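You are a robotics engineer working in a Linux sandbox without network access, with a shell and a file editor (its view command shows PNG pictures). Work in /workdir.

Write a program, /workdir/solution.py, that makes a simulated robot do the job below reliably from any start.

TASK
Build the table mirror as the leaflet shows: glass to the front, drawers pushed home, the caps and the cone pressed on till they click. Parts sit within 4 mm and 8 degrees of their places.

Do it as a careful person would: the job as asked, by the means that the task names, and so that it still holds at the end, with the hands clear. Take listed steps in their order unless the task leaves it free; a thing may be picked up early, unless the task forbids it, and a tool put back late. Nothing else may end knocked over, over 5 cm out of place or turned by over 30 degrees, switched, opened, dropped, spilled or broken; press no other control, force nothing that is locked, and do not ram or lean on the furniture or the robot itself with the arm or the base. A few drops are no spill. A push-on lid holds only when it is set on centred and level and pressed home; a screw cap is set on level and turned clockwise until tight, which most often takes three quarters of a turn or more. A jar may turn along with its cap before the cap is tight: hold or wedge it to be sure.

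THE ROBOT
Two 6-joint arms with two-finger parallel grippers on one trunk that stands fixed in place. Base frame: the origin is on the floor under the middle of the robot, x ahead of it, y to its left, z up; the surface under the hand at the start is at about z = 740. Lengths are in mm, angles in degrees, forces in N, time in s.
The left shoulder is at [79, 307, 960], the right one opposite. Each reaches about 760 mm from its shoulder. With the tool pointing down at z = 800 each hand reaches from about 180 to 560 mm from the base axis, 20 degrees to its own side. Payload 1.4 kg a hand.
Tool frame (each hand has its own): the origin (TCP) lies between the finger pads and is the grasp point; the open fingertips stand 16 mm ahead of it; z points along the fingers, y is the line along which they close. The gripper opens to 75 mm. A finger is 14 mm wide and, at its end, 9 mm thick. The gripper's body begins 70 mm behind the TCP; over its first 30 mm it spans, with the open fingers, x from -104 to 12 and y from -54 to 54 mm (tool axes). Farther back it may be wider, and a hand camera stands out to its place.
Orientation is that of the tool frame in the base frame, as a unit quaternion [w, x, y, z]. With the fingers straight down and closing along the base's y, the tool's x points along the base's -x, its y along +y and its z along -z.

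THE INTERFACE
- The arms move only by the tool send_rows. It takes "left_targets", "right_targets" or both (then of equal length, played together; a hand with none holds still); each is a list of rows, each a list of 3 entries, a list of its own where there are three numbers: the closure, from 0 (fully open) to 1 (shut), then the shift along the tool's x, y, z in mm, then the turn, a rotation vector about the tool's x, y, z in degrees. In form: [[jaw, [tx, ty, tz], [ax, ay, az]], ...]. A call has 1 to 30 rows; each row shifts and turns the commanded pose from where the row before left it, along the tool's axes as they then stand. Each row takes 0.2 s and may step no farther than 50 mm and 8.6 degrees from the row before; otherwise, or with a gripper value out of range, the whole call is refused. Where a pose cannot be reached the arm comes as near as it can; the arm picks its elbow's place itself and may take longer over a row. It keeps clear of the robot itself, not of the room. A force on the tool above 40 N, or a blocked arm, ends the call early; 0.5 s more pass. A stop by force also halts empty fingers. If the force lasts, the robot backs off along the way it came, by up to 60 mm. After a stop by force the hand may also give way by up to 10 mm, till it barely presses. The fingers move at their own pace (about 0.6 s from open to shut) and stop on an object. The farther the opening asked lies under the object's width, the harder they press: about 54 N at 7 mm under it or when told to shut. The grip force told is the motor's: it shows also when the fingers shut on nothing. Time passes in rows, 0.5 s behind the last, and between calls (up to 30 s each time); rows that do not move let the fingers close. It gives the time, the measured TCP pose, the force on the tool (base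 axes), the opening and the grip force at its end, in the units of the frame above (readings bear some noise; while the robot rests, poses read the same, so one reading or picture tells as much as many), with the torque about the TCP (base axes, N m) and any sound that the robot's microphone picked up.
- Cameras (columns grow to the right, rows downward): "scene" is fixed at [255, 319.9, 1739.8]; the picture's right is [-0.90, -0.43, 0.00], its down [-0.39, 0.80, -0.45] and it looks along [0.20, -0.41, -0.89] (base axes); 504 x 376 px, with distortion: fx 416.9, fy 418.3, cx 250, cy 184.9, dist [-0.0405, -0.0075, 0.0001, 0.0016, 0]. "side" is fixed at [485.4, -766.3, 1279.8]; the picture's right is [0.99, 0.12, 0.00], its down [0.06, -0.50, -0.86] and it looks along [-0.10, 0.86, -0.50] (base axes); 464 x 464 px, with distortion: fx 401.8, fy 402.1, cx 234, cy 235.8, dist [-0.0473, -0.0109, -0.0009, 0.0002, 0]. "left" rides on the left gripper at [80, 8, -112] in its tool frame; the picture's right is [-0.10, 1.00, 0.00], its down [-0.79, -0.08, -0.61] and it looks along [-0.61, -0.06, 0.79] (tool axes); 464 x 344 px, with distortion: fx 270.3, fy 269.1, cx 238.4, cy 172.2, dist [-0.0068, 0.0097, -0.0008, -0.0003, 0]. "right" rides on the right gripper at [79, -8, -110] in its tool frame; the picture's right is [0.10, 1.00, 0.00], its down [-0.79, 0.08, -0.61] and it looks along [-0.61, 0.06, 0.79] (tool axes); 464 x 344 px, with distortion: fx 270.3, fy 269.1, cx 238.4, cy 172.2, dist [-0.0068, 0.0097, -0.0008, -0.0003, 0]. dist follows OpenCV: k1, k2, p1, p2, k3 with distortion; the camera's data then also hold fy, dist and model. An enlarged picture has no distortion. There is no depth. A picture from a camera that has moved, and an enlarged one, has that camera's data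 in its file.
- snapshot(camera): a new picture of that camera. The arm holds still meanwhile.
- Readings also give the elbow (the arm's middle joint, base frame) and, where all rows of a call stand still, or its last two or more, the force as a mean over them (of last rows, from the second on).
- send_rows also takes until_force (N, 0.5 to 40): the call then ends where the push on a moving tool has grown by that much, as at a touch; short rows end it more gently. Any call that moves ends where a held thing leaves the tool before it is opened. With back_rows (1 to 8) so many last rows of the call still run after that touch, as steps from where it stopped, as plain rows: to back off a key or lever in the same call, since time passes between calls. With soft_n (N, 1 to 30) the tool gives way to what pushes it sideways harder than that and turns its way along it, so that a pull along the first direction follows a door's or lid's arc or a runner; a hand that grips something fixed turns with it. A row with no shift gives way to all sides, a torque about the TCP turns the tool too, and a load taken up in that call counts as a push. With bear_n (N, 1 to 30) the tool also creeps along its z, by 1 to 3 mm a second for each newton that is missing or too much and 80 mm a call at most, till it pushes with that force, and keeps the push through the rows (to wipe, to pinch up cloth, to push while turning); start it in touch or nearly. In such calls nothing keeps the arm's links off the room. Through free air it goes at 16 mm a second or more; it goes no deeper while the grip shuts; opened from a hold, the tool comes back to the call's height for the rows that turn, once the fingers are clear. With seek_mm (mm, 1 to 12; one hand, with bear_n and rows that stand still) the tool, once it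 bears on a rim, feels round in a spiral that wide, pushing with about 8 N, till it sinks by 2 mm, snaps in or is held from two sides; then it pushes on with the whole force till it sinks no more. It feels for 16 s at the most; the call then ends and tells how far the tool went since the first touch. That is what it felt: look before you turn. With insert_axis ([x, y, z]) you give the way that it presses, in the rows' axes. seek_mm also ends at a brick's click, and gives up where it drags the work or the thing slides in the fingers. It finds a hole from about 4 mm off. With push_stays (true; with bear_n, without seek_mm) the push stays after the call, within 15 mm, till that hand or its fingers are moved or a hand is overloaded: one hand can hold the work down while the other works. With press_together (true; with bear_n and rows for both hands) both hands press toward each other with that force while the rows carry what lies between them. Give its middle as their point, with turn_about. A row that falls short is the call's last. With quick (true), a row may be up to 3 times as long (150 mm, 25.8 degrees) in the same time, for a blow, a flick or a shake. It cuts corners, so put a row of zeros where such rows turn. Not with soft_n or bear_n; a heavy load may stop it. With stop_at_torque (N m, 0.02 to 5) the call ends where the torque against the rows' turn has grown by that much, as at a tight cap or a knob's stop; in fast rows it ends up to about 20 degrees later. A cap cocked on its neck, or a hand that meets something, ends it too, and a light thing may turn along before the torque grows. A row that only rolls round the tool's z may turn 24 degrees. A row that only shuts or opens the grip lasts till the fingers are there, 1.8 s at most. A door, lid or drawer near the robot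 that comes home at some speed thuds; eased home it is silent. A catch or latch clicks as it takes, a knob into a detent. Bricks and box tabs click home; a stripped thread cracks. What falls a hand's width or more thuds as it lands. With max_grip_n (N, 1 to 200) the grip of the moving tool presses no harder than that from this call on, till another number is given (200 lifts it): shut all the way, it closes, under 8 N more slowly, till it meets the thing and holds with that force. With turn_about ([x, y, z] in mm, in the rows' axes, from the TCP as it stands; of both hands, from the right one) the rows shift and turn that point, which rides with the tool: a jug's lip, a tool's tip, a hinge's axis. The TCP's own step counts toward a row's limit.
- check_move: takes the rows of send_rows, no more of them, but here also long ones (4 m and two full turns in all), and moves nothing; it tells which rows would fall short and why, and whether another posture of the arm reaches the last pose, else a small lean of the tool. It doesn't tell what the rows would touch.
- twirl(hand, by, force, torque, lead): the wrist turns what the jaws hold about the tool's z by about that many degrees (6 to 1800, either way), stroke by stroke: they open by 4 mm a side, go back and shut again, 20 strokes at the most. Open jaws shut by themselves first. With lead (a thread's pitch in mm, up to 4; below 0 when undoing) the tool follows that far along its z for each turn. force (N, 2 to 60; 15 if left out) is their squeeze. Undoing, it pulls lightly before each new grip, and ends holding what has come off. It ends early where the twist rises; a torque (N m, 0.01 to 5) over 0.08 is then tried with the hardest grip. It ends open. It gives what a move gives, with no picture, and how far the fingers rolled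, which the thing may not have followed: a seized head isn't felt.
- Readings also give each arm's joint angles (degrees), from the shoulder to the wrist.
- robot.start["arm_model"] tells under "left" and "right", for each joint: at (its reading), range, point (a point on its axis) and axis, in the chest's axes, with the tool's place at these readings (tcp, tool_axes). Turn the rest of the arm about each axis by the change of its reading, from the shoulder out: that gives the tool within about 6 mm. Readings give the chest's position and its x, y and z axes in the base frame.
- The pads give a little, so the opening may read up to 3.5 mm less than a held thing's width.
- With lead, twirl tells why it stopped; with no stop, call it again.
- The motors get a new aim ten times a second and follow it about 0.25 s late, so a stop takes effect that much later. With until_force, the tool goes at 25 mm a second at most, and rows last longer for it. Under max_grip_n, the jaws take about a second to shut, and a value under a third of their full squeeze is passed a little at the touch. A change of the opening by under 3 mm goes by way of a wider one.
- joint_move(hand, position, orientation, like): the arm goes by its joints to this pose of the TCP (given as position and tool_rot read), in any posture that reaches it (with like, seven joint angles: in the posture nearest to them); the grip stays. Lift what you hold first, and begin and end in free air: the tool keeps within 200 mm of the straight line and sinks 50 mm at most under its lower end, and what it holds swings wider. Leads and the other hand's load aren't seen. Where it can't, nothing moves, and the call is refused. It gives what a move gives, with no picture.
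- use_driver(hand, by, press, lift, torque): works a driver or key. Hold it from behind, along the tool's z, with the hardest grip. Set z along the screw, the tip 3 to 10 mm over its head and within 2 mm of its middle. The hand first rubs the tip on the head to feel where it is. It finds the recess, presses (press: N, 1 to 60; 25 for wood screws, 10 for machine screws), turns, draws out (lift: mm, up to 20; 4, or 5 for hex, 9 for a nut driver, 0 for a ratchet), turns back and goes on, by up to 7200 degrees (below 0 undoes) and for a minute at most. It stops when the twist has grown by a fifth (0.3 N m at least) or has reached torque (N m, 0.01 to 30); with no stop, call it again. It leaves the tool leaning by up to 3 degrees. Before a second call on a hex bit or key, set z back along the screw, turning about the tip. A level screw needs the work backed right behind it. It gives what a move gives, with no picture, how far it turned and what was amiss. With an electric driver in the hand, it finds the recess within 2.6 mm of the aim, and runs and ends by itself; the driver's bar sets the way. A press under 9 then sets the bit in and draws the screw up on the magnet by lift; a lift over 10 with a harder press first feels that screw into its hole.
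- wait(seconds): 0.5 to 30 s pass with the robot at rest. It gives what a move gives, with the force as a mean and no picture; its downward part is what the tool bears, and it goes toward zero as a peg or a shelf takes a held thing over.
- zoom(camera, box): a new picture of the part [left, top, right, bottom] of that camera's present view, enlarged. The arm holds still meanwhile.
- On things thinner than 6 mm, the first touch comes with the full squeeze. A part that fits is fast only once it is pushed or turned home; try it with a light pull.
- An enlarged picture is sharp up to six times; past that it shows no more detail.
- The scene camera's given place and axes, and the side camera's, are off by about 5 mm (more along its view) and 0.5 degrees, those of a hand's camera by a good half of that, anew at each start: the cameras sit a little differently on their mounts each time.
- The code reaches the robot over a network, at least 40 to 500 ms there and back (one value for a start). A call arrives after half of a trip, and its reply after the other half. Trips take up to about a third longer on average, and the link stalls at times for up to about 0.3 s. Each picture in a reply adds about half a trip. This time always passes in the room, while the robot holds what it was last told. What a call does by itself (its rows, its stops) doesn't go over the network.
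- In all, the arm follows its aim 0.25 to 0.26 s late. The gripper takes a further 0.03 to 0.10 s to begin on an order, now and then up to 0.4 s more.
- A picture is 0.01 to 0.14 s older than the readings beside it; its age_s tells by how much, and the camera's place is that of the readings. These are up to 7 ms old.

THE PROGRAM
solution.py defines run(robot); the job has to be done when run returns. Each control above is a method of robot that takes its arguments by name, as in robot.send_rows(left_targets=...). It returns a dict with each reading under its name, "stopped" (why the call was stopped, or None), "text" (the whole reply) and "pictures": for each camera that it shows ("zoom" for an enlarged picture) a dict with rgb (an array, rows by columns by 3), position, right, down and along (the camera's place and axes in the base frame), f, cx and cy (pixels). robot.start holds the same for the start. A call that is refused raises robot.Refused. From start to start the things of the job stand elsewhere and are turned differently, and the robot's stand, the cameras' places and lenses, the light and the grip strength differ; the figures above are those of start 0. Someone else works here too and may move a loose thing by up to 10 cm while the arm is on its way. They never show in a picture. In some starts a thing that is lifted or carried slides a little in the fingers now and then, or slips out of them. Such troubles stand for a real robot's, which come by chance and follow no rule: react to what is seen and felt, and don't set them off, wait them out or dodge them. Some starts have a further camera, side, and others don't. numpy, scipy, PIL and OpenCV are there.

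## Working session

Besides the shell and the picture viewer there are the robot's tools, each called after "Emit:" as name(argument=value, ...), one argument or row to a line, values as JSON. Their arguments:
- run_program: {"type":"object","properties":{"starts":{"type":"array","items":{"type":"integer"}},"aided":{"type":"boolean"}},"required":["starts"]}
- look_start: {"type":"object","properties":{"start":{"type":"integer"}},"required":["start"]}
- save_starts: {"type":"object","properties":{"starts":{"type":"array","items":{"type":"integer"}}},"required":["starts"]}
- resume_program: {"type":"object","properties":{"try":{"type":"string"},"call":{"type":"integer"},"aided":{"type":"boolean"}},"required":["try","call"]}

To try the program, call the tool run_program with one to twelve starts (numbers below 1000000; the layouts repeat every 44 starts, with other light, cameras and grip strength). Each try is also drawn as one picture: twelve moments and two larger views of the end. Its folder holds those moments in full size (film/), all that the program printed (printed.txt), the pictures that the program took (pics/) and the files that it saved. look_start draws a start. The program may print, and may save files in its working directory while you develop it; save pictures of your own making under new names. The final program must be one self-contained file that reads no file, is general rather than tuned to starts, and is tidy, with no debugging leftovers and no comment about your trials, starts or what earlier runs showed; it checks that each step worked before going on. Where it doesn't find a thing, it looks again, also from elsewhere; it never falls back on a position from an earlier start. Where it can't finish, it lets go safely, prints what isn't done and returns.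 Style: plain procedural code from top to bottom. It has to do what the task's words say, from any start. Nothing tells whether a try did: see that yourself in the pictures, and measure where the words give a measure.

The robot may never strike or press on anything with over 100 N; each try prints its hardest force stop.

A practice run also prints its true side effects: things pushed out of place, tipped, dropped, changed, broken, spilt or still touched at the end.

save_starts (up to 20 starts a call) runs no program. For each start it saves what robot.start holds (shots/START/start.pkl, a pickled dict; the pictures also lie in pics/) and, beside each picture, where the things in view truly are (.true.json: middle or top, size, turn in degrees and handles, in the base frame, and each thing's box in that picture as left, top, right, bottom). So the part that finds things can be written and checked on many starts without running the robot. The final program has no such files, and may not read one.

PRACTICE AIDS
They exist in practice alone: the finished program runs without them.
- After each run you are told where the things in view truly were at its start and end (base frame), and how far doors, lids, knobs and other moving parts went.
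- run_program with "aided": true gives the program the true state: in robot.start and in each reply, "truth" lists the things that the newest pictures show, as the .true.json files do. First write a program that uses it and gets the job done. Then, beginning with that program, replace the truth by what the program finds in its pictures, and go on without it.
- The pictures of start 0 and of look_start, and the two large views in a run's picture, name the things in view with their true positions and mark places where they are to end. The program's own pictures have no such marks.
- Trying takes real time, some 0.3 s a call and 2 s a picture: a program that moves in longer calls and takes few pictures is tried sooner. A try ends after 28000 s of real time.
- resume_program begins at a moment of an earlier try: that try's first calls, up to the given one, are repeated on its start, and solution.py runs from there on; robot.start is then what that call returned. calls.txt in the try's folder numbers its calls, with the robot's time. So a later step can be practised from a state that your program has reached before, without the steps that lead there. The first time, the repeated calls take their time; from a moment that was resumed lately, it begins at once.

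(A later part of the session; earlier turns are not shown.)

```bash
cd /workdir; sed -n 420,545p src/job.py; cat src/cell.py
```

```text
    if name not in SEATED:
        see_drawer(bring(name, seats_of(name)[0]), name)
    push_home(name)
    inspect([name])


def centre_mirror():
    """Slide the mirror along its tabs to the middle."""
    seat, x = seats_of('mirror')[0], SEATED['mirror'][0, 3]
    unseat('mirror')
    plan = plan_carry('mirror', (PLACE['chest'] @ seat)[None], 0, UP, ['chest', *SEATED])
    if plan is None:
        raise Trouble('the mirror cannot be reached')
    take('mirror', dict(plan, turn=np.eye(4)), 0.5 * UP)
    slide(plan['hand'], shifted(tool_pose(plan['hand']), -x * PLACE['chest'][:3, 0]), step=1.5)
    set_on_chest('mirror', seat)
    let_go()


def fit_mirror():
    seat = seats_of('mirror')[0]
    off = (inv(PLACE['chest']) @ PLACE['mirror'] - seat)[:3] if 'mirror' in PLACE else np.inf
    if (np.abs(off) < [(0.2, 0.2, 0.2, 13), (0.2, 0.2, 0.2, 4), (0.2, 0.2, 0.2, 4)]).all():
        set_on_chest('mirror', inv(PLACE['chest']) @ PLACE['mirror'])
        centre_mirror()
    else:
        bring('mirror', seat)
    inspect(['mirror'])


def waiting(kind):
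    return [name for name in PARTS if kind_of(name) == kind and name not in DONE]


def vacant(kind):
    """The seats for this kind of part in which none is done."""
    taken = [SEATED[name][0, 3] for name in DONE if kind_of(name) == kind]
    return [seat for seat in SEATS[kind] if all(abs(x - seat[0, 3]) > 30 for x in taken)]


def bother(name, seat):
    """How ill it suits to go on with this part and seat.

    What is begun comes first, then what is easy; but the farther socket comes before the nearer, whose post would bar the way.
    """
    if name == HELD.get('name') or (name in SEATED and gap_between(SEATED[name], seat)[0] < 60):
        return -1000.0
    if kind_of(name) in ROUND:
        return np.linalg.norm((PLACE[name] - PLACE['chest'] @ seat)[:2, 3])
    entry, shift = entry_of(name, seat)
    errand = name, PLACE['chest'] @ entry @ twins(name), 0, PLACE['chest'][:3, :3] @ shift, ['chest']
    plan = plan_carry(*errand) or plan_detour(*errand)
    cost = plan['cost'] if plan else 1000
    return cost - (kind_of(name) == 'post') * np.linalg.norm(apply(PLACE['chest'], seat[:3, 3]) - PLACE.get('stand', seat)[:3, 3]) / 10


def next_step():
    """Do the first step of the leaflet that is still open; tells whether there was one."""
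    kind = next((kind for kind in ('drawer', 'cone', 'dish', 'post', 'mirror', 'cap') if waiting(kind)), None)
    if HELD.get('name') == 'chest':
        put_by('chest')
    require('chest', *waiting(kind))
    for name in DRAWERS:
        if name in PLACE and name not in SEATED and in_bay(name):
            set_on_chest(name, inv(PLACE['chest']) @ PLACE[name])
    if all(name in DONE and kind_of(name) != 'post' for name in SEATED) and JOB.pop('chest unset', False):
        set_chest()
    elif kind == 'drawer':
        fit_drawer(min(waiting(kind), key=lambda name: bother(name, seats_of(name)[0])))
    elif kind == 'mirror':
        fit_mirror()
    elif kind:
        name, seat = min(((name, seat) for name in waiting(kind) for seat in vacant(kind)), key=lambda pair: bother(*pair))
        inspect([name], bring(name, seat))
    else:
        inspect(PARTS[1:])
    return kind is not None


def recover():
    """Get the hands out of the way and take a new look at everything."""
    command('wait', seconds=1.0)
    if HELD and not still_held():
        HELD.clear()
    for hand in SIDE:
        way_out = ARM[hand].pop('way out', None)
        if way_out is not None:
            set_gap(hand, ARM[hand]['gap'])
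            slide(hand, way_out, step=6)
        if np.abs(read_joints(hand) - PARKED).max() > 4 and tool_pose(hand)[2, 3] < 960:
            slide(hand, raised(hand, tool_pose(hand), np.clip(990 - tool_pose(hand)[2, 3], 0, 90)), step=10)
    survey()
    for hand in SIDE:
        if not ARM[hand].get('tuned'):
            calibrate(hand)
    JOB['chest unset'] = True


def wind_up():
    """Put down what is still held and take the hands away."""
    for action in (recover, lambda: HELD and put_by(HELD['name']), recover):
        try:
            action()
        except Trouble as trouble:
            print('Trouble:', trouble)


def run(robot):
    cv2.setNumThreads(1)
    begin(robot)
    for JOB['troubles'] in range(MOST_TROUBLES):
        try:
            recover()
            while next_step():
                pass
            for hand in SIDE:
                park(hand)
            print('The mirror is built.')
            return
        except Trouble as trouble:
            print('Trouble:', trouble)
    wind_up()
    print('Not done:', ', '.join(name for name in PARTS[1:] if name not in DONE) or 'the last check')
from find import *
from kin import *


# ---------------------------------------------------------------- the robot, and where its hands truly are

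JOB = {}       # the robot, its last readings, its cameras
ARM = {}       # for each hand: its calibration, its camera's mount, the opening asked
HELD = {}      # the part in a hand: hand, name, pose in the tool's frame, way of holding it
DONE = set()   # the parts that are known to sit as they should
ROOM_MIDDLE = pose((400, 0, FELT_Z))
DRIFT = 0.2    # degrees by which a joint's error wanders with the posture


class Trouble(Exception):
    """A step did not go as planned."""


def command(control, **arguments):
    try:
        reply = getattr(JOB['robot'], control)(**arguments)
    except JOB['robot'].Refused as refusal:
        raise Trouble(f'the robot refused: {refusal}')
    if 'left_position' in reply:
        JOB['now'] = reply
    JOB['heard'] += ' ' + str(reply.get('heard', ''))
    return reply


def read_pose(hand):
    w, x, y, z = JOB['now'][hand + '_tool_rot']
    T = shifted(np.eye(4), JOB['now'][hand + '_position'])
    T[:3, :3] = Rotation.from_quat([x, y, z, w]).as_matrix()
    return T


def read_joints(hand):
    return inverse(hand, read_pose(hand))


def read_gap(hand):
    return JOB['now'][hand + '_finger_gap']


def errors_of(x):
    """Joint, tool and base errors in a calibration vector."""
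    return x[:6] + x[6:12], pose(x[12:15], x[15:18]), ROOM_MIDDLE @ pose(x[18:21], x[21:]) @ inv(ROOM_MIDDLE)


def pose_at(hand, q, x=None):
    """The tool's true pose at these joint readings."""
    joints, tool, base = errors_of(ARM[hand]['x'] if x is None else x)
    return base @ forward(hand, q + joints) @ tool


def joints_for(hand, T):
    """The joint readings that truly give this tool pose, or these."""
    joints, tool, base = errors_of(ARM[hand]['x'])
    return inverse(hand, inv(base) @ T @ inv(tool)) - joints


def tool_pose(hand):
    return pose_at(hand, read_joints(hand))


def begin(robot):
    for store in (JOB, ARM, HELD, SEATED, DONE, PLACE, DOUBT):
        store.clear()
    JOB.update(robot=robot, now=robot.start, lens={}, fix={}, heard='')
    command('wait', seconds=0.5)
    for hand in SIDE:
        view = take_view(hand)
        ARM[hand] = {'x': np.zeros(24), 'q': read_joints(hand), 'gap': 75.0,
                     'mount': inv(read_pose(hand)) @ view['told'], 'lens': {'K': view['K'], 'size': view['size']},
                     'P': spread(*[2.5] * 6, *[DRIFT] * 6, 2, 2, 3, 0.4, 0.4, 0.4, 9, 9, 5, 0.4, 0.4, 0.6)}


def hand_doubt(hand, pivot):
    """How the tool moves, about the pivot, with each number of the calibration; this ages with the posture."""
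    arm, q = ARM[hand], read_joints(hand)
    fade = np.ones(24)
    fade[6:12] = np.exp(-0.02 - np.abs(q - arm['q']).max() / 25)
    arm['x'], arm['q'] = arm['x'] * fade, q
    arm['P'] = arm['P'] * np.outer(fade, fade) + np.diag(DRIFT ** 2 * (1 - fade ** 2))
    back = inv(pose_at(hand, q))
    return np.array([as_vector(pose_at(hand, q, arm['x'] + 0.1 * d) @ back, pivot) / 0.1 for d in np.eye(24)]).T


def learn(hand, H, error, cov):
    """Take in a measured error of the tool's pose, with the covariance that is left of it."""
    arm = ARM[hand]
    before = H @ arm['P'] @ H.T
    gain = arm['P'] @ H.T @ np.linalg.inv(before)
    arm['x'] = arm['x'] + gain @ error
    arm['P'] = arm['P'] - gain @ (before - cov) @ gain.T


# ---------------------------------------------------------------- looking

def camera_pose(camera, told):
    return tool_pose(camera) @ ARM[camera]['mount'] if camera in ARM else JOB['fix'].get(camera, np.eye(4)) @ told


def take_view(camera, box=None):
    if box is None:
        view = make_view(command('snapshot', camera=camera)['pictures'][camera])
    else:
        view = make_view(command('zoom', camera=camera, box=[int(round(b)) for b in box])['pictures']['zoom'])
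    view['cam'] = camera_pose(camera, view['told'])
    view.update(cast=JOB['lens'].get(camera, (0, 0)), shaded=camera in ARM)
    return view


def zoom_on(camera, wide, pts, most=3.5):
    """An enlarged view that holds the points."""
    uv = np.clip(project(wide, pts)[0], 0, wide['size'])
    size = wide['size'] * np.clip((np.ptp(uv, axis=0) / wide['size']).max() * 1.2, 1 / most, 1)
    corner = np.clip((uv.min(axis=0) + uv.max(axis=0) - size) / 2, 0, wide['size'] - size)
    return take_view(camera, np.r_[corner, corner + size])


def load_of(hand, T):
    """What the hand at pose T carries, as a list of (shape, pose)."""
    if HELD.get('hand') != hand:
        return []
    return moved(T @ HELD['T'], [(shape_of(HELD['name']), np.eye(4))] + riders_of(HELD['name']))


def bodies(first):
    """Lists of the names that move as one, beginning with those of the given names."""
    names = list(first) + [name for name in PLACE if name not in first and name not in SEATED]
    return [[name, *SEATED] if name == 'chest' else [name] for name in names]


def leeway(name, across, turn):
    """A covariance for a thing that may have been pushed about on what it stands on."""
    upright = kind_of(name) in ROUND and PLACE[name][2, 2] > 0.9
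    return spread(across, across, 0.15 * across, 0.15 * turn, 0.15 * turn, 0.01 if upright else turn)


def settle_on(name, T, cov):
    PLACE[name] = T
    DOUBT[name] = cov + leeway(name, 0.6, 0.4)
    if name == 'chest':
        PLACE.update({rider: T @ seat for rider, seat in SEATED.items()})


def set_on_chest(name, seat):
    SEATED[name], PLACE[name] = seat, PLACE['chest'] @ seat


def unseat(name):
    """Count a part that was on the chest as loose again."""
    DONE.discard(name)
    if SEATED.pop(name, None) is not None:
        DOUBT[name] = leeway(name, 2, 2) + spread(0, 0, 1.5, 2, 2, 0)


def forget(name):
    for lost in bodies([name])[0]:
        PLACE.pop(lost, None)


def match_room(views, groups, slacks, others, pivot, cov, start):
    fit = adjust(views, [[thing(name) for name in group] for group in groups], slacks, others, pivot, cov, start)
    return dict(fit, matched=fit['share'] @ fit['amount'])


def look(hand, name=None, near=None, slack=0):
    """Find the hand's camera among the known things, the named one from it, and what the hand holds.

    near gives points worth an enlarged view, slack a covariance to add to the named thing's.
    Tells whether the thing is 'found', 'hidden' or 'gone', or whether the view is 'unclear'.
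    """
    pivot = apply(tool_pose(hand), (-20, 0, -100))
    H = hand_doubt(hand, pivot)
    cov = H @ ARM[hand]['P'] @ H.T
    T, wide = tool_pose(hand), take_view(hand)
    hand_parts = gripper_at(T, read_gap(hand))
    wide['mask'] = covered(wide, hand_parts + load_of(hand, T), 3)
    others = [part + (1.2,) for part in hand_parts + load_of(hand, T) + [TRUNK]]
    groups = bodies([name or 'board'])
    slacks = [DOUBT[group[0]] + slack * (group[0] == name) for group in groups]
    JOB['views'], JOB['screens'] = [wide], others
    starts = [M for _, M in search(wide, [thing(n) for n in PLACE], others, pivot, 1.5 * cov, 4000, keep=2)]
    fits = [match_room([wide], groups, slacks, others, pivot, cov, [M] + [np.eye(4)] * len(groups)) for M in starts]
    fit = max(fits, key=lambda f: f['matched'], default=None)
    if fit is None or fit['matched'] < max(25, 0.35 * fit['amount'].sum()):
        return 'unclear'
    shared, moves, verdict = fit['moves'][0], fit['moves'], 'found'
    set_cast(wide, apply(shared, felt_points()))
    JOB['lens'][hand] = wide['cast']
    if name:
        body = moved(shared, [thing(n) for n in groups[0]])
        around = others + [(shape, shared @ at, grow) for shape, at, grow in screens(groups[0])]
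        seen = locate([wide], body, around, slacks[0] + leeway(name, 4, 3))
        if seen['score'] > FOUND and seen['amount'] > 8:
            moves[1] = inv(shared) @ seen['move'] @ shared
            step = as_vector(moves[1], middle_of(*thing(name)))
            slacks[0] = slacks[0] + np.outer(step, step)
        else:
            verdict = 'hidden' if outline(wide, body, around)[2].sum() < 1.2 * shape_of(name)['radius'] / 4 else 'gone'
        if near is None:
            near = apply(moves[1] @ PLACE[name], shape_of(name)['corners'])
    if near is not None and len(near) and verdict != 'gone':
        JOB['views'].append(zoom_on(hand, wide, apply(shared, near)))
    fit = match_room(JOB['views'], groups, slacks, others, pivot, cov, moves)
    if HELD.get('hand') == hand:
        find_held(JOB['views'], T, [part + (1.0,) for part in hand_parts]
                  + [(shape, fit['moves'][0] @ at, grow) for shape, at, grow in screens()])
    learn(hand, H, as_vector(inv(fit['moves'][0]), pivot), fit['covs'][0])
    if name and verdict == 'found':
        settle_on(name, fit['moves'][1] @ PLACE[name], fit['covs'][1])
    for view in JOB['views']:
        view['cam'] = inv(fit['moves'][0]) @ view['cam']
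    JOB['screens'] = [(shape, inv(fit['moves'][0]) @ at, grow) for shape, at, grow in others]
    return verdict


def measure(name, seat, play):
    """Find a part round a seat on the chest in the last look's views, given its play there.

    Gives its pose in the chest's frame, or None, and whether enough of it is in view to tell.
    """
    part = (shape_of(name), PLACE['chest'] @ seat)
    others = JOB['screens'] + screens([name], -0.3)
    cov = cov_about(play, PLACE['chest'] @ pose(middle_of(part[0], seat)), middle_of(*part))
    views = sorted(JOB['views'], key=lambda view: outline(view, [part], others)[2].sum())
    fit = locate(views, [part], others, cov, 1000, False)
    plain = outline(views[-1], [part], others)[2].sum() > 12
    return inv(PLACE['chest']) @ fit['move'] @ part[1] if fit['score'] > FOUND else None, plain


def find_held(views, T, others):
    """Measure how the held part lies in the fingers; it may have slid there."""
    part = load_of(HELD['hand'], T)
    middle = middle_of(*part[0])
    usual, slid = (cov_about(c, T, middle) for c in (spread(1, 0.7, 1, 0.6, 1.5, 0.6), spread(5, 0.7, 5, 0.6, 9, 0.6)))
    fit, wider = (locate(views, part, others, cov, tries, False) for cov, tries in ((usual, 600), (slid, 3000)))
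    if wider['share'] > fit['share'] + 0.08 and wider['score'] > fit['score']:
        fit = wider
    if fit['score'] > FOUND:
        HELD['T'] = inv(T) @ fit['move'] @ T @ HELD['T']
        HELD['way'] = dict(HELD['way'], G=inv(HELD['T']))


def tune_mount(hand, cov):
    """Correct the camera's mount by where it sees the fingers; gives the covariance that is left."""
    wide, T = take_view(hand), tool_pose(hand)
    parts = gripper_at(T, read_gap(hand))
    tips = apply(T, box((-20, 8), (-read_gap(hand) / 2 - 8, read_gap(hand) / 2 + 8), (-25, 15)))
    if cov is None:
        cov = cov_about(spread(3.5, 3.5, 3.5, 0.25, 0.25, 0.25), wide['cam'], middle_of(*parts[0]))
    fit = locate([zoom_on(hand, wide, tips), wide], parts[:2], [parts[2] + (2.0,)], cov, 2500, False)
    if fit['share'] < 0.6:
        return cov
    ARM[hand]['mount'] = inv(T) @ inv(fit['move']) @ wide['cam']
    return 2 * fit['cov']


def overview(camera):
    """A fixed camera's sharp view of the board and the table round it."""
    wide = take_view(camera)
    if 'board' not in PLACE:
        PLACE['board'] = find_board(wide)
        if PLACE['board'] is None:
            del PLACE['board']
            return None
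    ground = apply(PLACE['board'], box(np.linspace(-370, 370, 20), np.linspace(-200, 280, 13), (0,)))
    above = apply(PLACE['board'], box((-300, 300), (-150, 150), (130,)))
    uv = project(wide, ground)[0]
    uv = uv[in_picture(wide, uv)]
    size = wide['size'] * min(1, 1.15 * wide['K'][0, 0] / project(wide, PLACE['board'][:3, 3])[1])
    counts = np.ceil((np.ptp(uv, axis=0) - 4) / (size - 4)).astype(int)
    tiles = [wide]
    for x, y, _ in box(*(np.linspace(a, b, n) for a, b, n in zip(uv.min(axis=0), uv.max(axis=0) - size, counts)), (0,)):
        corner = np.clip((x, y), 0, wide['size'] - size)
        if ((uv > corner + 6) & (uv < corner + size - 6)).all(axis=1).any():
            tiles.append(take_view(camera, np.r_[corner, corner + size]))
    view = joined(tiles, np.vstack([ground, above]), 1.2)
    set_cast(view, felt_points())
    JOB['lens'][camera] = view.get('cast', (0, 0))
    if camera not in JOB['fix']:
        DOUBT.setdefault('board', spread(10, 10, 0.05, 0.02, 0.02, 2))
        groups, eye, cov = bodies(['board']), view['cam'][:3, 3], spread(6, 6, 9, 0.5, 0.5, 0.5)
        starts = search(view, [thing(name) for name in PLACE], [], eye, cov, keep=1)
        fit = match_room([view], groups, [DOUBT[group[0]] for group in groups], [], eye, cov,
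                         [starts[0][1]] + [np.eye(4)] * len(groups))
        JOB['fix'][camera] = inv(fit['moves'][0])
        view['cam'] = JOB['fix'][camera] @ view['cam']
        PLACE['board'], DOUBT['board'] = fit['moves'][1] @ PLACE['board'], spread(0.7, 0.7, 0.1, 0.03, 0.03, 0.1)
    return view


def take_stock(view, names):
    """See that the named things are where they were, and search the view for the others."""
    for name in [name for name in names if name in PLACE]:
        group = bodies([name])[0]
        fit = locate([view], [thing(n) for n in group], screens(group), DOUBT[name] + leeway(name, 3, 2))
        if fit['score'] > FOUND:
            settle_on(name, fit['move'] @ PLACE[name], fit['cov'])
        elif name != 'stand':
            forget(name)
    for name in [name for name in names if name not in PLACE]:
        score, T, cov = seek(view, name)
        if score > FOUND:
            settle_on(name, T, cov)
```

```bash
cd /workdir; cat src/move.py src/parts.py
```

```text
from cell import *


# ---------------------------------------------------------------- keeping clear

def block(xs, ys, zs):
    return make_shape([(box(xs, ys, zs), '')], step=200, skin_step=500)


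# the table, the board, and the space beside the board in which other things may stand (in the board's frame)
GROUND = [block((-900, 900), (-200, 900), (-90, -8)), block((-300, 300), (-150, 150), (-20, 0))]
LEFT_OF = [block((-400, 0), (-140, 330), (-8, 85)), block((-400, -50), (-140, 330), (-8, 142))]
RIGHT_OF = block((0, 400), (-200, 330), (-8, 45))
BEHIND = make_shape([(np.vstack([box((-260, 280), (0, 300), (-8,)), box((-260, 280), (70, 300), (260,))]), '')],
                    step=200, skin_step=500)


def note_elbow_room():
    """The table is bare as far out as a part lies on it, and a little farther."""
    pts = np.vstack([apply(inv(PLACE['board']) @ PLACE[name], shape_of(name)['corners']) for name in PLACE if name != 'board'])
    left, back = JOB.get('elbow room', (-325, 195))
    JOB['elbow room'] = min(left, pts[:, 0].min() - 34), max(back, pts[:, 1].max() + 25)


def hand_at(hand, T, gap):
    return gripper_at(T, gap, 'hulls') + [(SHAPES['bracket'], T), (SHAPES['camera'], T @ ARM[hand]['mount'])]


def room_round(pieces, but=(), far=25.0):
    """Least distance, up to far, of the (shape, pose) pieces from the things and from what is beside the board."""
    probes = np.vstack([apply(T, shape['probes']) for shape, T in pieces])
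    left, back = JOB['elbow room']
    walls = [(LEFT_OF[0], (left, 0, 0)), (LEFT_OF[1], (left, 0, 0)), (RIGHT_OF, (335, 0, 0)), (BEHIND, (0, back, 0))]
    return min([distance_to(shape, PLACE['board'] @ pose(at), probes, far) + 4 for shape, at in walls]
               + [distance_between(piece, thing(name), far) for piece in pieces for name in PLACE
                  if name != 'board' and name not in but])


def over_ground(pieces):
    probes = np.vstack([apply(T, shape['probes']) for shape, T in pieces])
    return min(distance_to(shape, PLACE['board'], probes) for shape in GROUND)


def arm_room(hand, T, but=()):
    """Least distance of the wrist and the forearm from the things."""
    frames = links(hand, inverse(hand, T))
    elbow, wrist, last = (frames[i][:3, 3] for i in (2, 3, 4))
    pts = np.array([last, wrist, 0.7 * wrist + 0.3 * elbow])
    return min(distance_to(*thing(name), pts, 80) for name in PLACE if name not in but) - 42


def trunk_room(hand, T):
    """Least distance of the hand from the robot's trunk, as the hand truly lies and as the robot reads it."""
    return min(distance_to(*TRUNK, apply(at, shape['probes'])) - spare - (13 if k < 3 else 0)
               for tool, spare in ((T, 3), (forward(hand, joints_for(hand, T)), 0))
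               for k, (shape, at) in enumerate(hand_at(hand, tool, 75) + load_of(hand, tool)))


def clearance(hand, T):
    pieces = hand_at(hand, T, ARM[hand]['gap']) + load_of(hand, T)
    return min(room_round(pieces), over_ground(pieces), arm_room(hand, T), trunk_room(hand, T))


# ---------------------------------------------------------------- moving

def aim_of(hand):
    """The joint readings that the arm would have if it touched nothing."""
    return read_joints(hand) if ARM[hand].get('aim') is None else ARM[hand]['aim']


def jaw_of(hand):
    return 1 - ARM[hand]['gap'] / 75 if HELD.get('hand') != hand else 1.0


def still_held():
    return read_gap(HELD['hand']) > max(HELD['way']['width'] - 5.5, 1.0)


def rows_through(hand, joints):
    rows, last = [], forward(hand, aim_of(hand))
    for q in joints:
        T = forward(hand, q)
        rows.append([float(jaw_of(hand)), (inv(last) @ T)[:3, 3].tolist(), rotvec(inv(last) @ T).tolist()])
        last = T
    return rows


def play(hand, rows, **options):
    """Send the rows; tells whether they were stopped at a touch that was asked for."""
    ARM[hand]['aim'] = None
    for first in range(0, len(rows), 30):
        reply = command('send_rows', **{hand + '_targets': rows[first:first + 30]}, **options)
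        stopped = reply['stopped']
        if "would meet the robot's body" in reply['text']:
            raise Trouble(f'the {hand} hand came too near the trunk')
        if HELD.get('hand') == hand and not still_held():
            raise Trouble(f"the {HELD['name']} has left the fingers")
        if stopped and 'until_force' not in options:
            raise Trouble(f'the {hand} arm was stopped: {stopped}')
        if stopped:
            return True
    return False


def line(A, B, step):
    distance, angle = gap_between(A, B)
    n = int(max(distance / step, angle / min(5, step / 4))) + 1
    return np.array([blend(A, B, (i + 1) / n) for i in range(n)])


def slide(hand, *stops, step=12.0, **options):
    """Go straight from each true pose to the next."""
    stops = [pose_at(hand, aim_of(hand)), *stops]
    poses = np.vstack([line(A, B, step) for A, B in zip(stops, stops[1:])])
    return play(hand, rows_through(hand, joints_for(hand, poses)), **options)


def push(hand, *stops, step=3.0):
    """Aim at the poses though something may be in the way; gives how far the soft arm stays behind the last."""
    slide(hand, *stops, step=step)
    ARM[hand]['aim'] = joints_for(hand, stops[-1])
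    return stops[-1][:3, 3] - tool_pose(hand)[:3, 3]


def move_to(hand, T, step=12.0, within=1.3):
    """Go straight to T and take up what the soft joints leave over."""
    for _ in range(3):
        distance, angle = gap_between(tool_pose(hand), T)
        if distance < within and angle < within / 1.5:
            break
        slide(hand, T, step=step)


def set_gap(hand, gap):
    ARM[hand]['gap'], aim = float(np.clip(gap, 0, 75)), ARM[hand].get('aim')
    play(hand, [[jaw_of(hand), [0, 0, 0], [0, 0, 0]]])
    ARM[hand]['aim'] = aim


def raised(hand, T, height):
    """T lifted by the height; where the joints ask for it, drawn toward the shoulder or lifted less."""
    inward = unit((BASE_X - T[0, 3], SIDE[hand] * BASE_Y - T[1, 3], 0))
    options = sorted(box(np.linspace(0, height, 8), range(0, 200, 10), (0,)), key=lambda o: 3 * o[0] + o[1])
    poses = np.array([shifted(T, (height - less) * UP + d * inward) for less, d, _ in options])
    return poses[np.minimum(margin_of(joints_for(hand, poses)), 3).argmax()]


def leg(hand, qa, qb, step=24.0):
    """Joint angles from one posture to another: along a straight line where the joints allow it."""
    joints = np.vstack([qa, joints_for(hand, line(pose_at(hand, qa), pose_at(hand, qb), step))])
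    if np.abs(np.diff(joints, axis=0)).max() < 12 and margin_of(joints).min() > min(margin_of(joints[[0, -1]]).min(), 4) - 1:
        return joints[1:]
    turn = np.abs(qb - qa)
    return np.linspace(qa, qb, int(max(turn[:3].sum() * 8 / step, turn.sum() / 7)) + 2)[1:]


def route(hand, goal):
    """The lowest way to the goal that keeps clear, as joint angles, with its least clearance."""
    start = tool_pose(hand)
    enough = min(16, clearance(hand, start) - 2, clearance(hand, goal) - 2)
    top, best = max(start[2, 3], goal[2, 3]), (-99.0, None)
    for height in (None, 0, 25, 50, 85, 125, 170):
        stops = [] if height is None else [raised(hand, T, top + height - T[2, 3]) for T in (start, goal)]
        postures = [read_joints(hand)] + [joints_for(hand, T) for T in stops + [goal]]
        joints = np.vstack([leg(hand, a, b) for a, b in zip(postures, postures[1:])])
        room = 99.0
        for q in joints:
            room = min(room, clearance(hand, pose_at(hand, q)))
            if room < best[0]:
                break
        best = max(best, (room, joints), key=lambda b: b[0])
        if best[0] >= enough:
            break
    return best[1], best[0] - min(enough, 5)


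def travel(hand, goal):
    joints, room = route(hand, goal)
    if room < 0:
        raise Trouble(f'the {hand} hand has no free way')
    ARM[hand]['way out'] = None
    play(hand, rows_through(hand, joints))
    if HELD.get('hand') != hand and abs(read_gap(hand) - ARM[hand]['gap']) > 4:
        set_gap(hand, ARM[hand]['gap'])


def park(hand):
    if np.abs(read_joints(hand) - PARKED).max() < 4:
        return
    if 'board' in PLACE:
        travel(hand, pose_at(hand, PARKED))
    else:
        play(hand, rows_through(hand, np.linspace(read_joints(hand), PARKED, 24)[1:]))


def viewpoint(hand, spot, distances, headings, pitches=(0, 12, 24)):
    """A free pose from which the hand's camera sees the spot a little above the fingers, or None."""
    for heading, distance, pitch in box(headings, distances, pitches):
        T = tool_down((0, 0, 0), heading, pitch)
        T = shifted(T, spot - apply(T @ ARM[hand]['mount'], distance * unit((0, -0.2, 1))))
        if margin_of(joints_for(hand, T)) > 8 and clearance(hand, T) > 20:
            return T
    return None


def outlook(hand, T, name):
    """A free pose above T, and near it, from which the hand's camera sees enough of a thing past its load."""
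    ahead, seen = unit(T[:3, :3] @ (-1, 0, 1) * (1, 1, 0)), []
    for up, on, aside in sorted(box((55, 90, 130), (0, 50, 100), (0, -60, 60)), key=np.linalg.norm):
        at = raised(hand, shifted(T, on * ahead + aside * np.cross(UP, ahead)), up)
        if margin_of(joints_for(hand, at)) > 2 and clearance(hand, at) > 8:
            near = [part + (1.2,) for part in gripper_at(at, read_gap(hand)) + load_of(hand, at)]
            view = dict(ARM[hand]['lens'], cam=at @ ARM[hand]['mount'])
            seen.append((outline(view, [thing(name)], near + screens([name]))[2].sum(), at))
            if seen[-1][0] > 110:
                break
    return max(seen, key=lambda s: s[0], default=(0, T))[1]
from shape import *


# ---------------------------------------------------------------- the parts and the gripper
# Each part's origin is the middle of its foot (a drawer's: of its front's foot; the mirror's: its centre),
# with x to the right and y to the back as seen from its front.

TABLE_Z, FELT_Z = 740.0, 748.0
UP, FRONT = np.array([0, 0, 1.0]), np.array([0, -1.0, 0])
CHEST_TOP, BAY_FLOOR, BAY_PITCH = 52.3, 12.2, 64.0
SOCKETS, RING, PEG = [(-74.0, 26.0), (74.0, 26.0)], (-40.3, -19.8), (50.0, -22.0)
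POST_HEIGHT, FORK_DEPTH, TAB_HALF, CAP_DEPTH, DRAWER_LENGTH = 107.0, 32.0, 10.4, 9.0, 90.0
DRAWERS = {'green drawer': -BAY_PITCH, 'pink drawer': 0.0, 'purple drawer': BAY_PITCH}


def square(at, half, zs):
    return box((at[0] - half, at[0] + half), (at[1] - half, at[1] + half), zs)


def chest_shape():
    solids = [(box((-98, 98), (-50, 50), (9, CHEST_TOP)), 'white'),
              (turned([(3.8, CHEST_TOP), (3.8, CHEST_TOP + 7.5)], PEG, 12), 'white')]
    solids += [(square(at, 11.2, (CHEST_TOP, 74.2)), 'gold') for at in SOCKETS]
    lines = [(quad((x - 30.25, x + 30.25), (-50,), (BAY_FLOOR, 49.6)), FRONT) for x in DRAWERS.values()]
    lines += [(square(at, 8.7, (74.2,))[[0, 1, 3, 2]], UP) for at in SOCKETS]
    outward = circle(1, 0, n=32)
    for radius, facing in ((26.2, outward), (23.3, -outward)):
        lines += [(circle(radius, CHEST_TOP + 4, RING, 32), UP), (circle(radius, CHEST_TOP, RING, 32), facing)]
    return dict(make_shape(solids, lines), feet=9.0)


def drawer_shape(colour):
    tray = np.vstack([box((-28.9, 28.9), (3, 87), (0, 31.2)), box((-28, 28), (DRAWER_LENGTH,), (2.5, 31.2))])
    return make_shape([(box((-29, 29), (0, 3), (0, 34)), colour), (tray, colour),
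                       (along_y(turned([(6.5, -13), (6.5, -6.7)], n=16), 17), 'gold'),
                       (along_y(turned([(3.4, -6.7), (3.4, 0)], n=12), 17), 'gold')],
                      [(quad((-26, 26), (3.3, DRAWER_LENGTH - 3), (31.2,)), UP), (box((-29, 29), (0,), (3,)), FRONT)],
                      skin_step=4)


def post_shape():
    fork = POST_HEIGHT - FORK_DEPTH
    tines = [np.vstack([box((-6.9, 6.9), (s * 3.1, s * 6.9), (fork, POST_HEIGHT - 3)),
                        box((-6.9, 6.9), (s * 5.7, s * 6.9), (POST_HEIGHT,))]) for s in (-1, 1)]
    return make_shape([(p, 'gold') for p in [square((0, 0), 6.9, (0, fork))] + tines], step=1.0, skin_step=3)


def mirror_shape():
    tabs = [(box((s * 55, s * 80.5), (-2.35, 2.35), (-TAB_HALF, TAB_HALF)), 'rose') for s in (-1, 1)]
    shape = make_shape([(along_y(turned([(56.6, -4.9), (56.6, 4.9)], n=48)), 'rose')] + tabs,
                       [(along_y(circle(51.1, -4.9, n=48)), FRONT)], skin_step=3)
    glass = (shape['skin'][:, 1] < -4.8) & (np.hypot(shape['skin'][:, 0], shape['skin'][:, 2]) < 52)
    shape['skin_colour'][glass] = ''
    return shape


def stand_shape():
    solids = [(box((-83.7, 83.7), (-62, 62), (0, 3.5)), 'white')]
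    for s in (-1, 1):
        xs = (s * 74.2 - 7.8, s * 74.2 + 7.8)
        solids += [(square((s * 40, -45), 13, (3.5, 21.6)), 'wood'), (box(xs, (32.2, 57.8), (3.5, 52)), 'wood'),
                   (box(xs, (32.2, 40.9), (52, 66)), 'wood'), (box(xs, (49.1, 57.8), (52, 66)), 'wood')]
    return make_shape(solids, [(square((s * 40, -45), 9, (21.6,))[[0, 1, 3, 2]], UP) for s in (-1, 1)])


def finger_shape(side):
    """A finger whose pad lies in y = 0; only its outline is trusted."""
    rings = [box((a, b), (0, side * y), (z,)) for z, a, b, y in (
        (14.6, -2.5, 5, 2.8), (12, -6.9, 7, 2.8), (-4, -19.5, 7.7, 4.4), (-24, -31.4, 8.6, 9.6), (-48, -48, 10, 18.9),
        (-68, -66, 11, 21))]
    heel = box((-102, 11), (0, side * 21), (-68, -52))
    shape = make_shape([(np.vstack(pair), 'black') for pair in zip(rings, rings[1:])] + [(heel, '')], step=1.0)
    near_tip = shape['edge'][:, 2] > -44
    shape.update({key: shape[key][near_tip] for key in ('edge', 'way', 'n1', 'n2', 'length')})
    shape['sharp'] = np.zeros(near_tip.sum(), bool)
    return shape


def finger_hull(side):
    """The space that a finger keeps for itself: it touches things as if its hollow back were filled."""
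    return make_shape([(np.vstack([box((-8, 7), (0, side * 4), (15,)), box((-100, 11), (0, side * 21), (-68, -57))]), '')],
                      step=4, skin_step=30)


def all_shapes():
    shapes = {name: drawer_shape(name.split()[0]) for name in DRAWERS}
    shapes.update(
        chest=chest_shape(), post=post_shape(), mirror=mirror_shape(), stand=stand_shape(),
        board=make_shape([(box((-296.8, 296.8), (-146.8, 146.8), (-0.1, 0)), 'felt')], step=3, skin_step=15),
        cap=make_shape([(turned([(13.2, 0), (13.4, 12), (11.4, 17.5), (8.3, 20.2), (2, 22)]), 'white')], step=1, skin_step=2),
        cone=make_shape([(turned([(11.9, 0), (11.9, 8.7), (2.2, 49.5)]), 'yellow')], step=1, skin_step=2),
        dish=make_shape([(turned([(22.1, 0), (22.1, 16.1)], n=32), 'blue')], [(circle(19, 16.1, n=32), UP)], 1, 3),
        palm=make_shape([(box((-104, 9), (-54, 54), (-100, -68)), ''), (square((-44, 0), 30, (-205, -100)), '')],
                        step=5, skin_step=30),
        bracket=make_shape([(box((-14, 85), (-14, 14), (-132, -120)), '')], step=5, skin_step=30),
        camera=make_shape([(square((0, 0), 13, (-26, 0)), '')], step=5),
        fingers=(finger_shape(1), finger_shape(-1)), hulls=(finger_hull(1), finger_hull(-1)),
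        trunk=make_shape([(box((-150, 160), (-430, 430), (800, 860)), '')]
                         + [(turned([(48, 860), (48, 1010)], (60, y), 12), '') for y in (-300, 300)], step=200, skin_step=500))
    return shapes


SHAPES = all_shapes()


ROUND = ('dish', 'cone', 'cap')
SEATS = {'cone': [pose(PEG + (CHEST_TOP,))], 'dish': [pose(RING + (CHEST_TOP,))],
         'post': [pose(at + (CHEST_TOP,)) for at in SOCKETS],
         'mirror': [pose((0, SOCKETS[0][1], CHEST_TOP + POST_HEIGHT - FORK_DEPTH + TAB_HALF))],
         'cap': [pose(at + (CHEST_TOP + POST_HEIGHT - CAP_DEPTH,)) for at in SOCKETS],
         **{name: [pose((x, -50, BAY_FLOOR))] for name, x in DRAWERS.items()}}
STAND_SEATS = {'mirror': [pose((0, 45, 64))], 'post': [pose((x, -45, 3.5)) for x in (-40, 40)]}
# colour, width and height of the patch that gives a thing away, and the step between the yaws to try
SEARCHED = {'chest': ('white', 100, 45, 15), 'stand': ('white', 110, 4, 15), 'drawer': (None, 60, 18, 15),
            'dish': ('blue', 40, 9, 360), 'cone': ('yellow', 22, 18, 360), 'cap': ('white', 24, 13, 360)}


def kind_of(name):
    return name.rstrip(' 12').split()[-1]


def shape_of(name):
    return SHAPES[name.rstrip(' 12')]


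def seats_of(name):
    """Where on the chest a part belongs."""
    return SEATS[name.rstrip(' 12')]


def gripper_at(T, gap, fingers='fingers'):
    """The two fingers and the palm as (shape, pose)."""
    return [(SHAPES[fingers][0], T @ pose((0, gap / 2, 0))), (SHAPES[fingers][1], T @ pose((0, -gap / 2, 0))),
            (SHAPES['palm'], T)]
```

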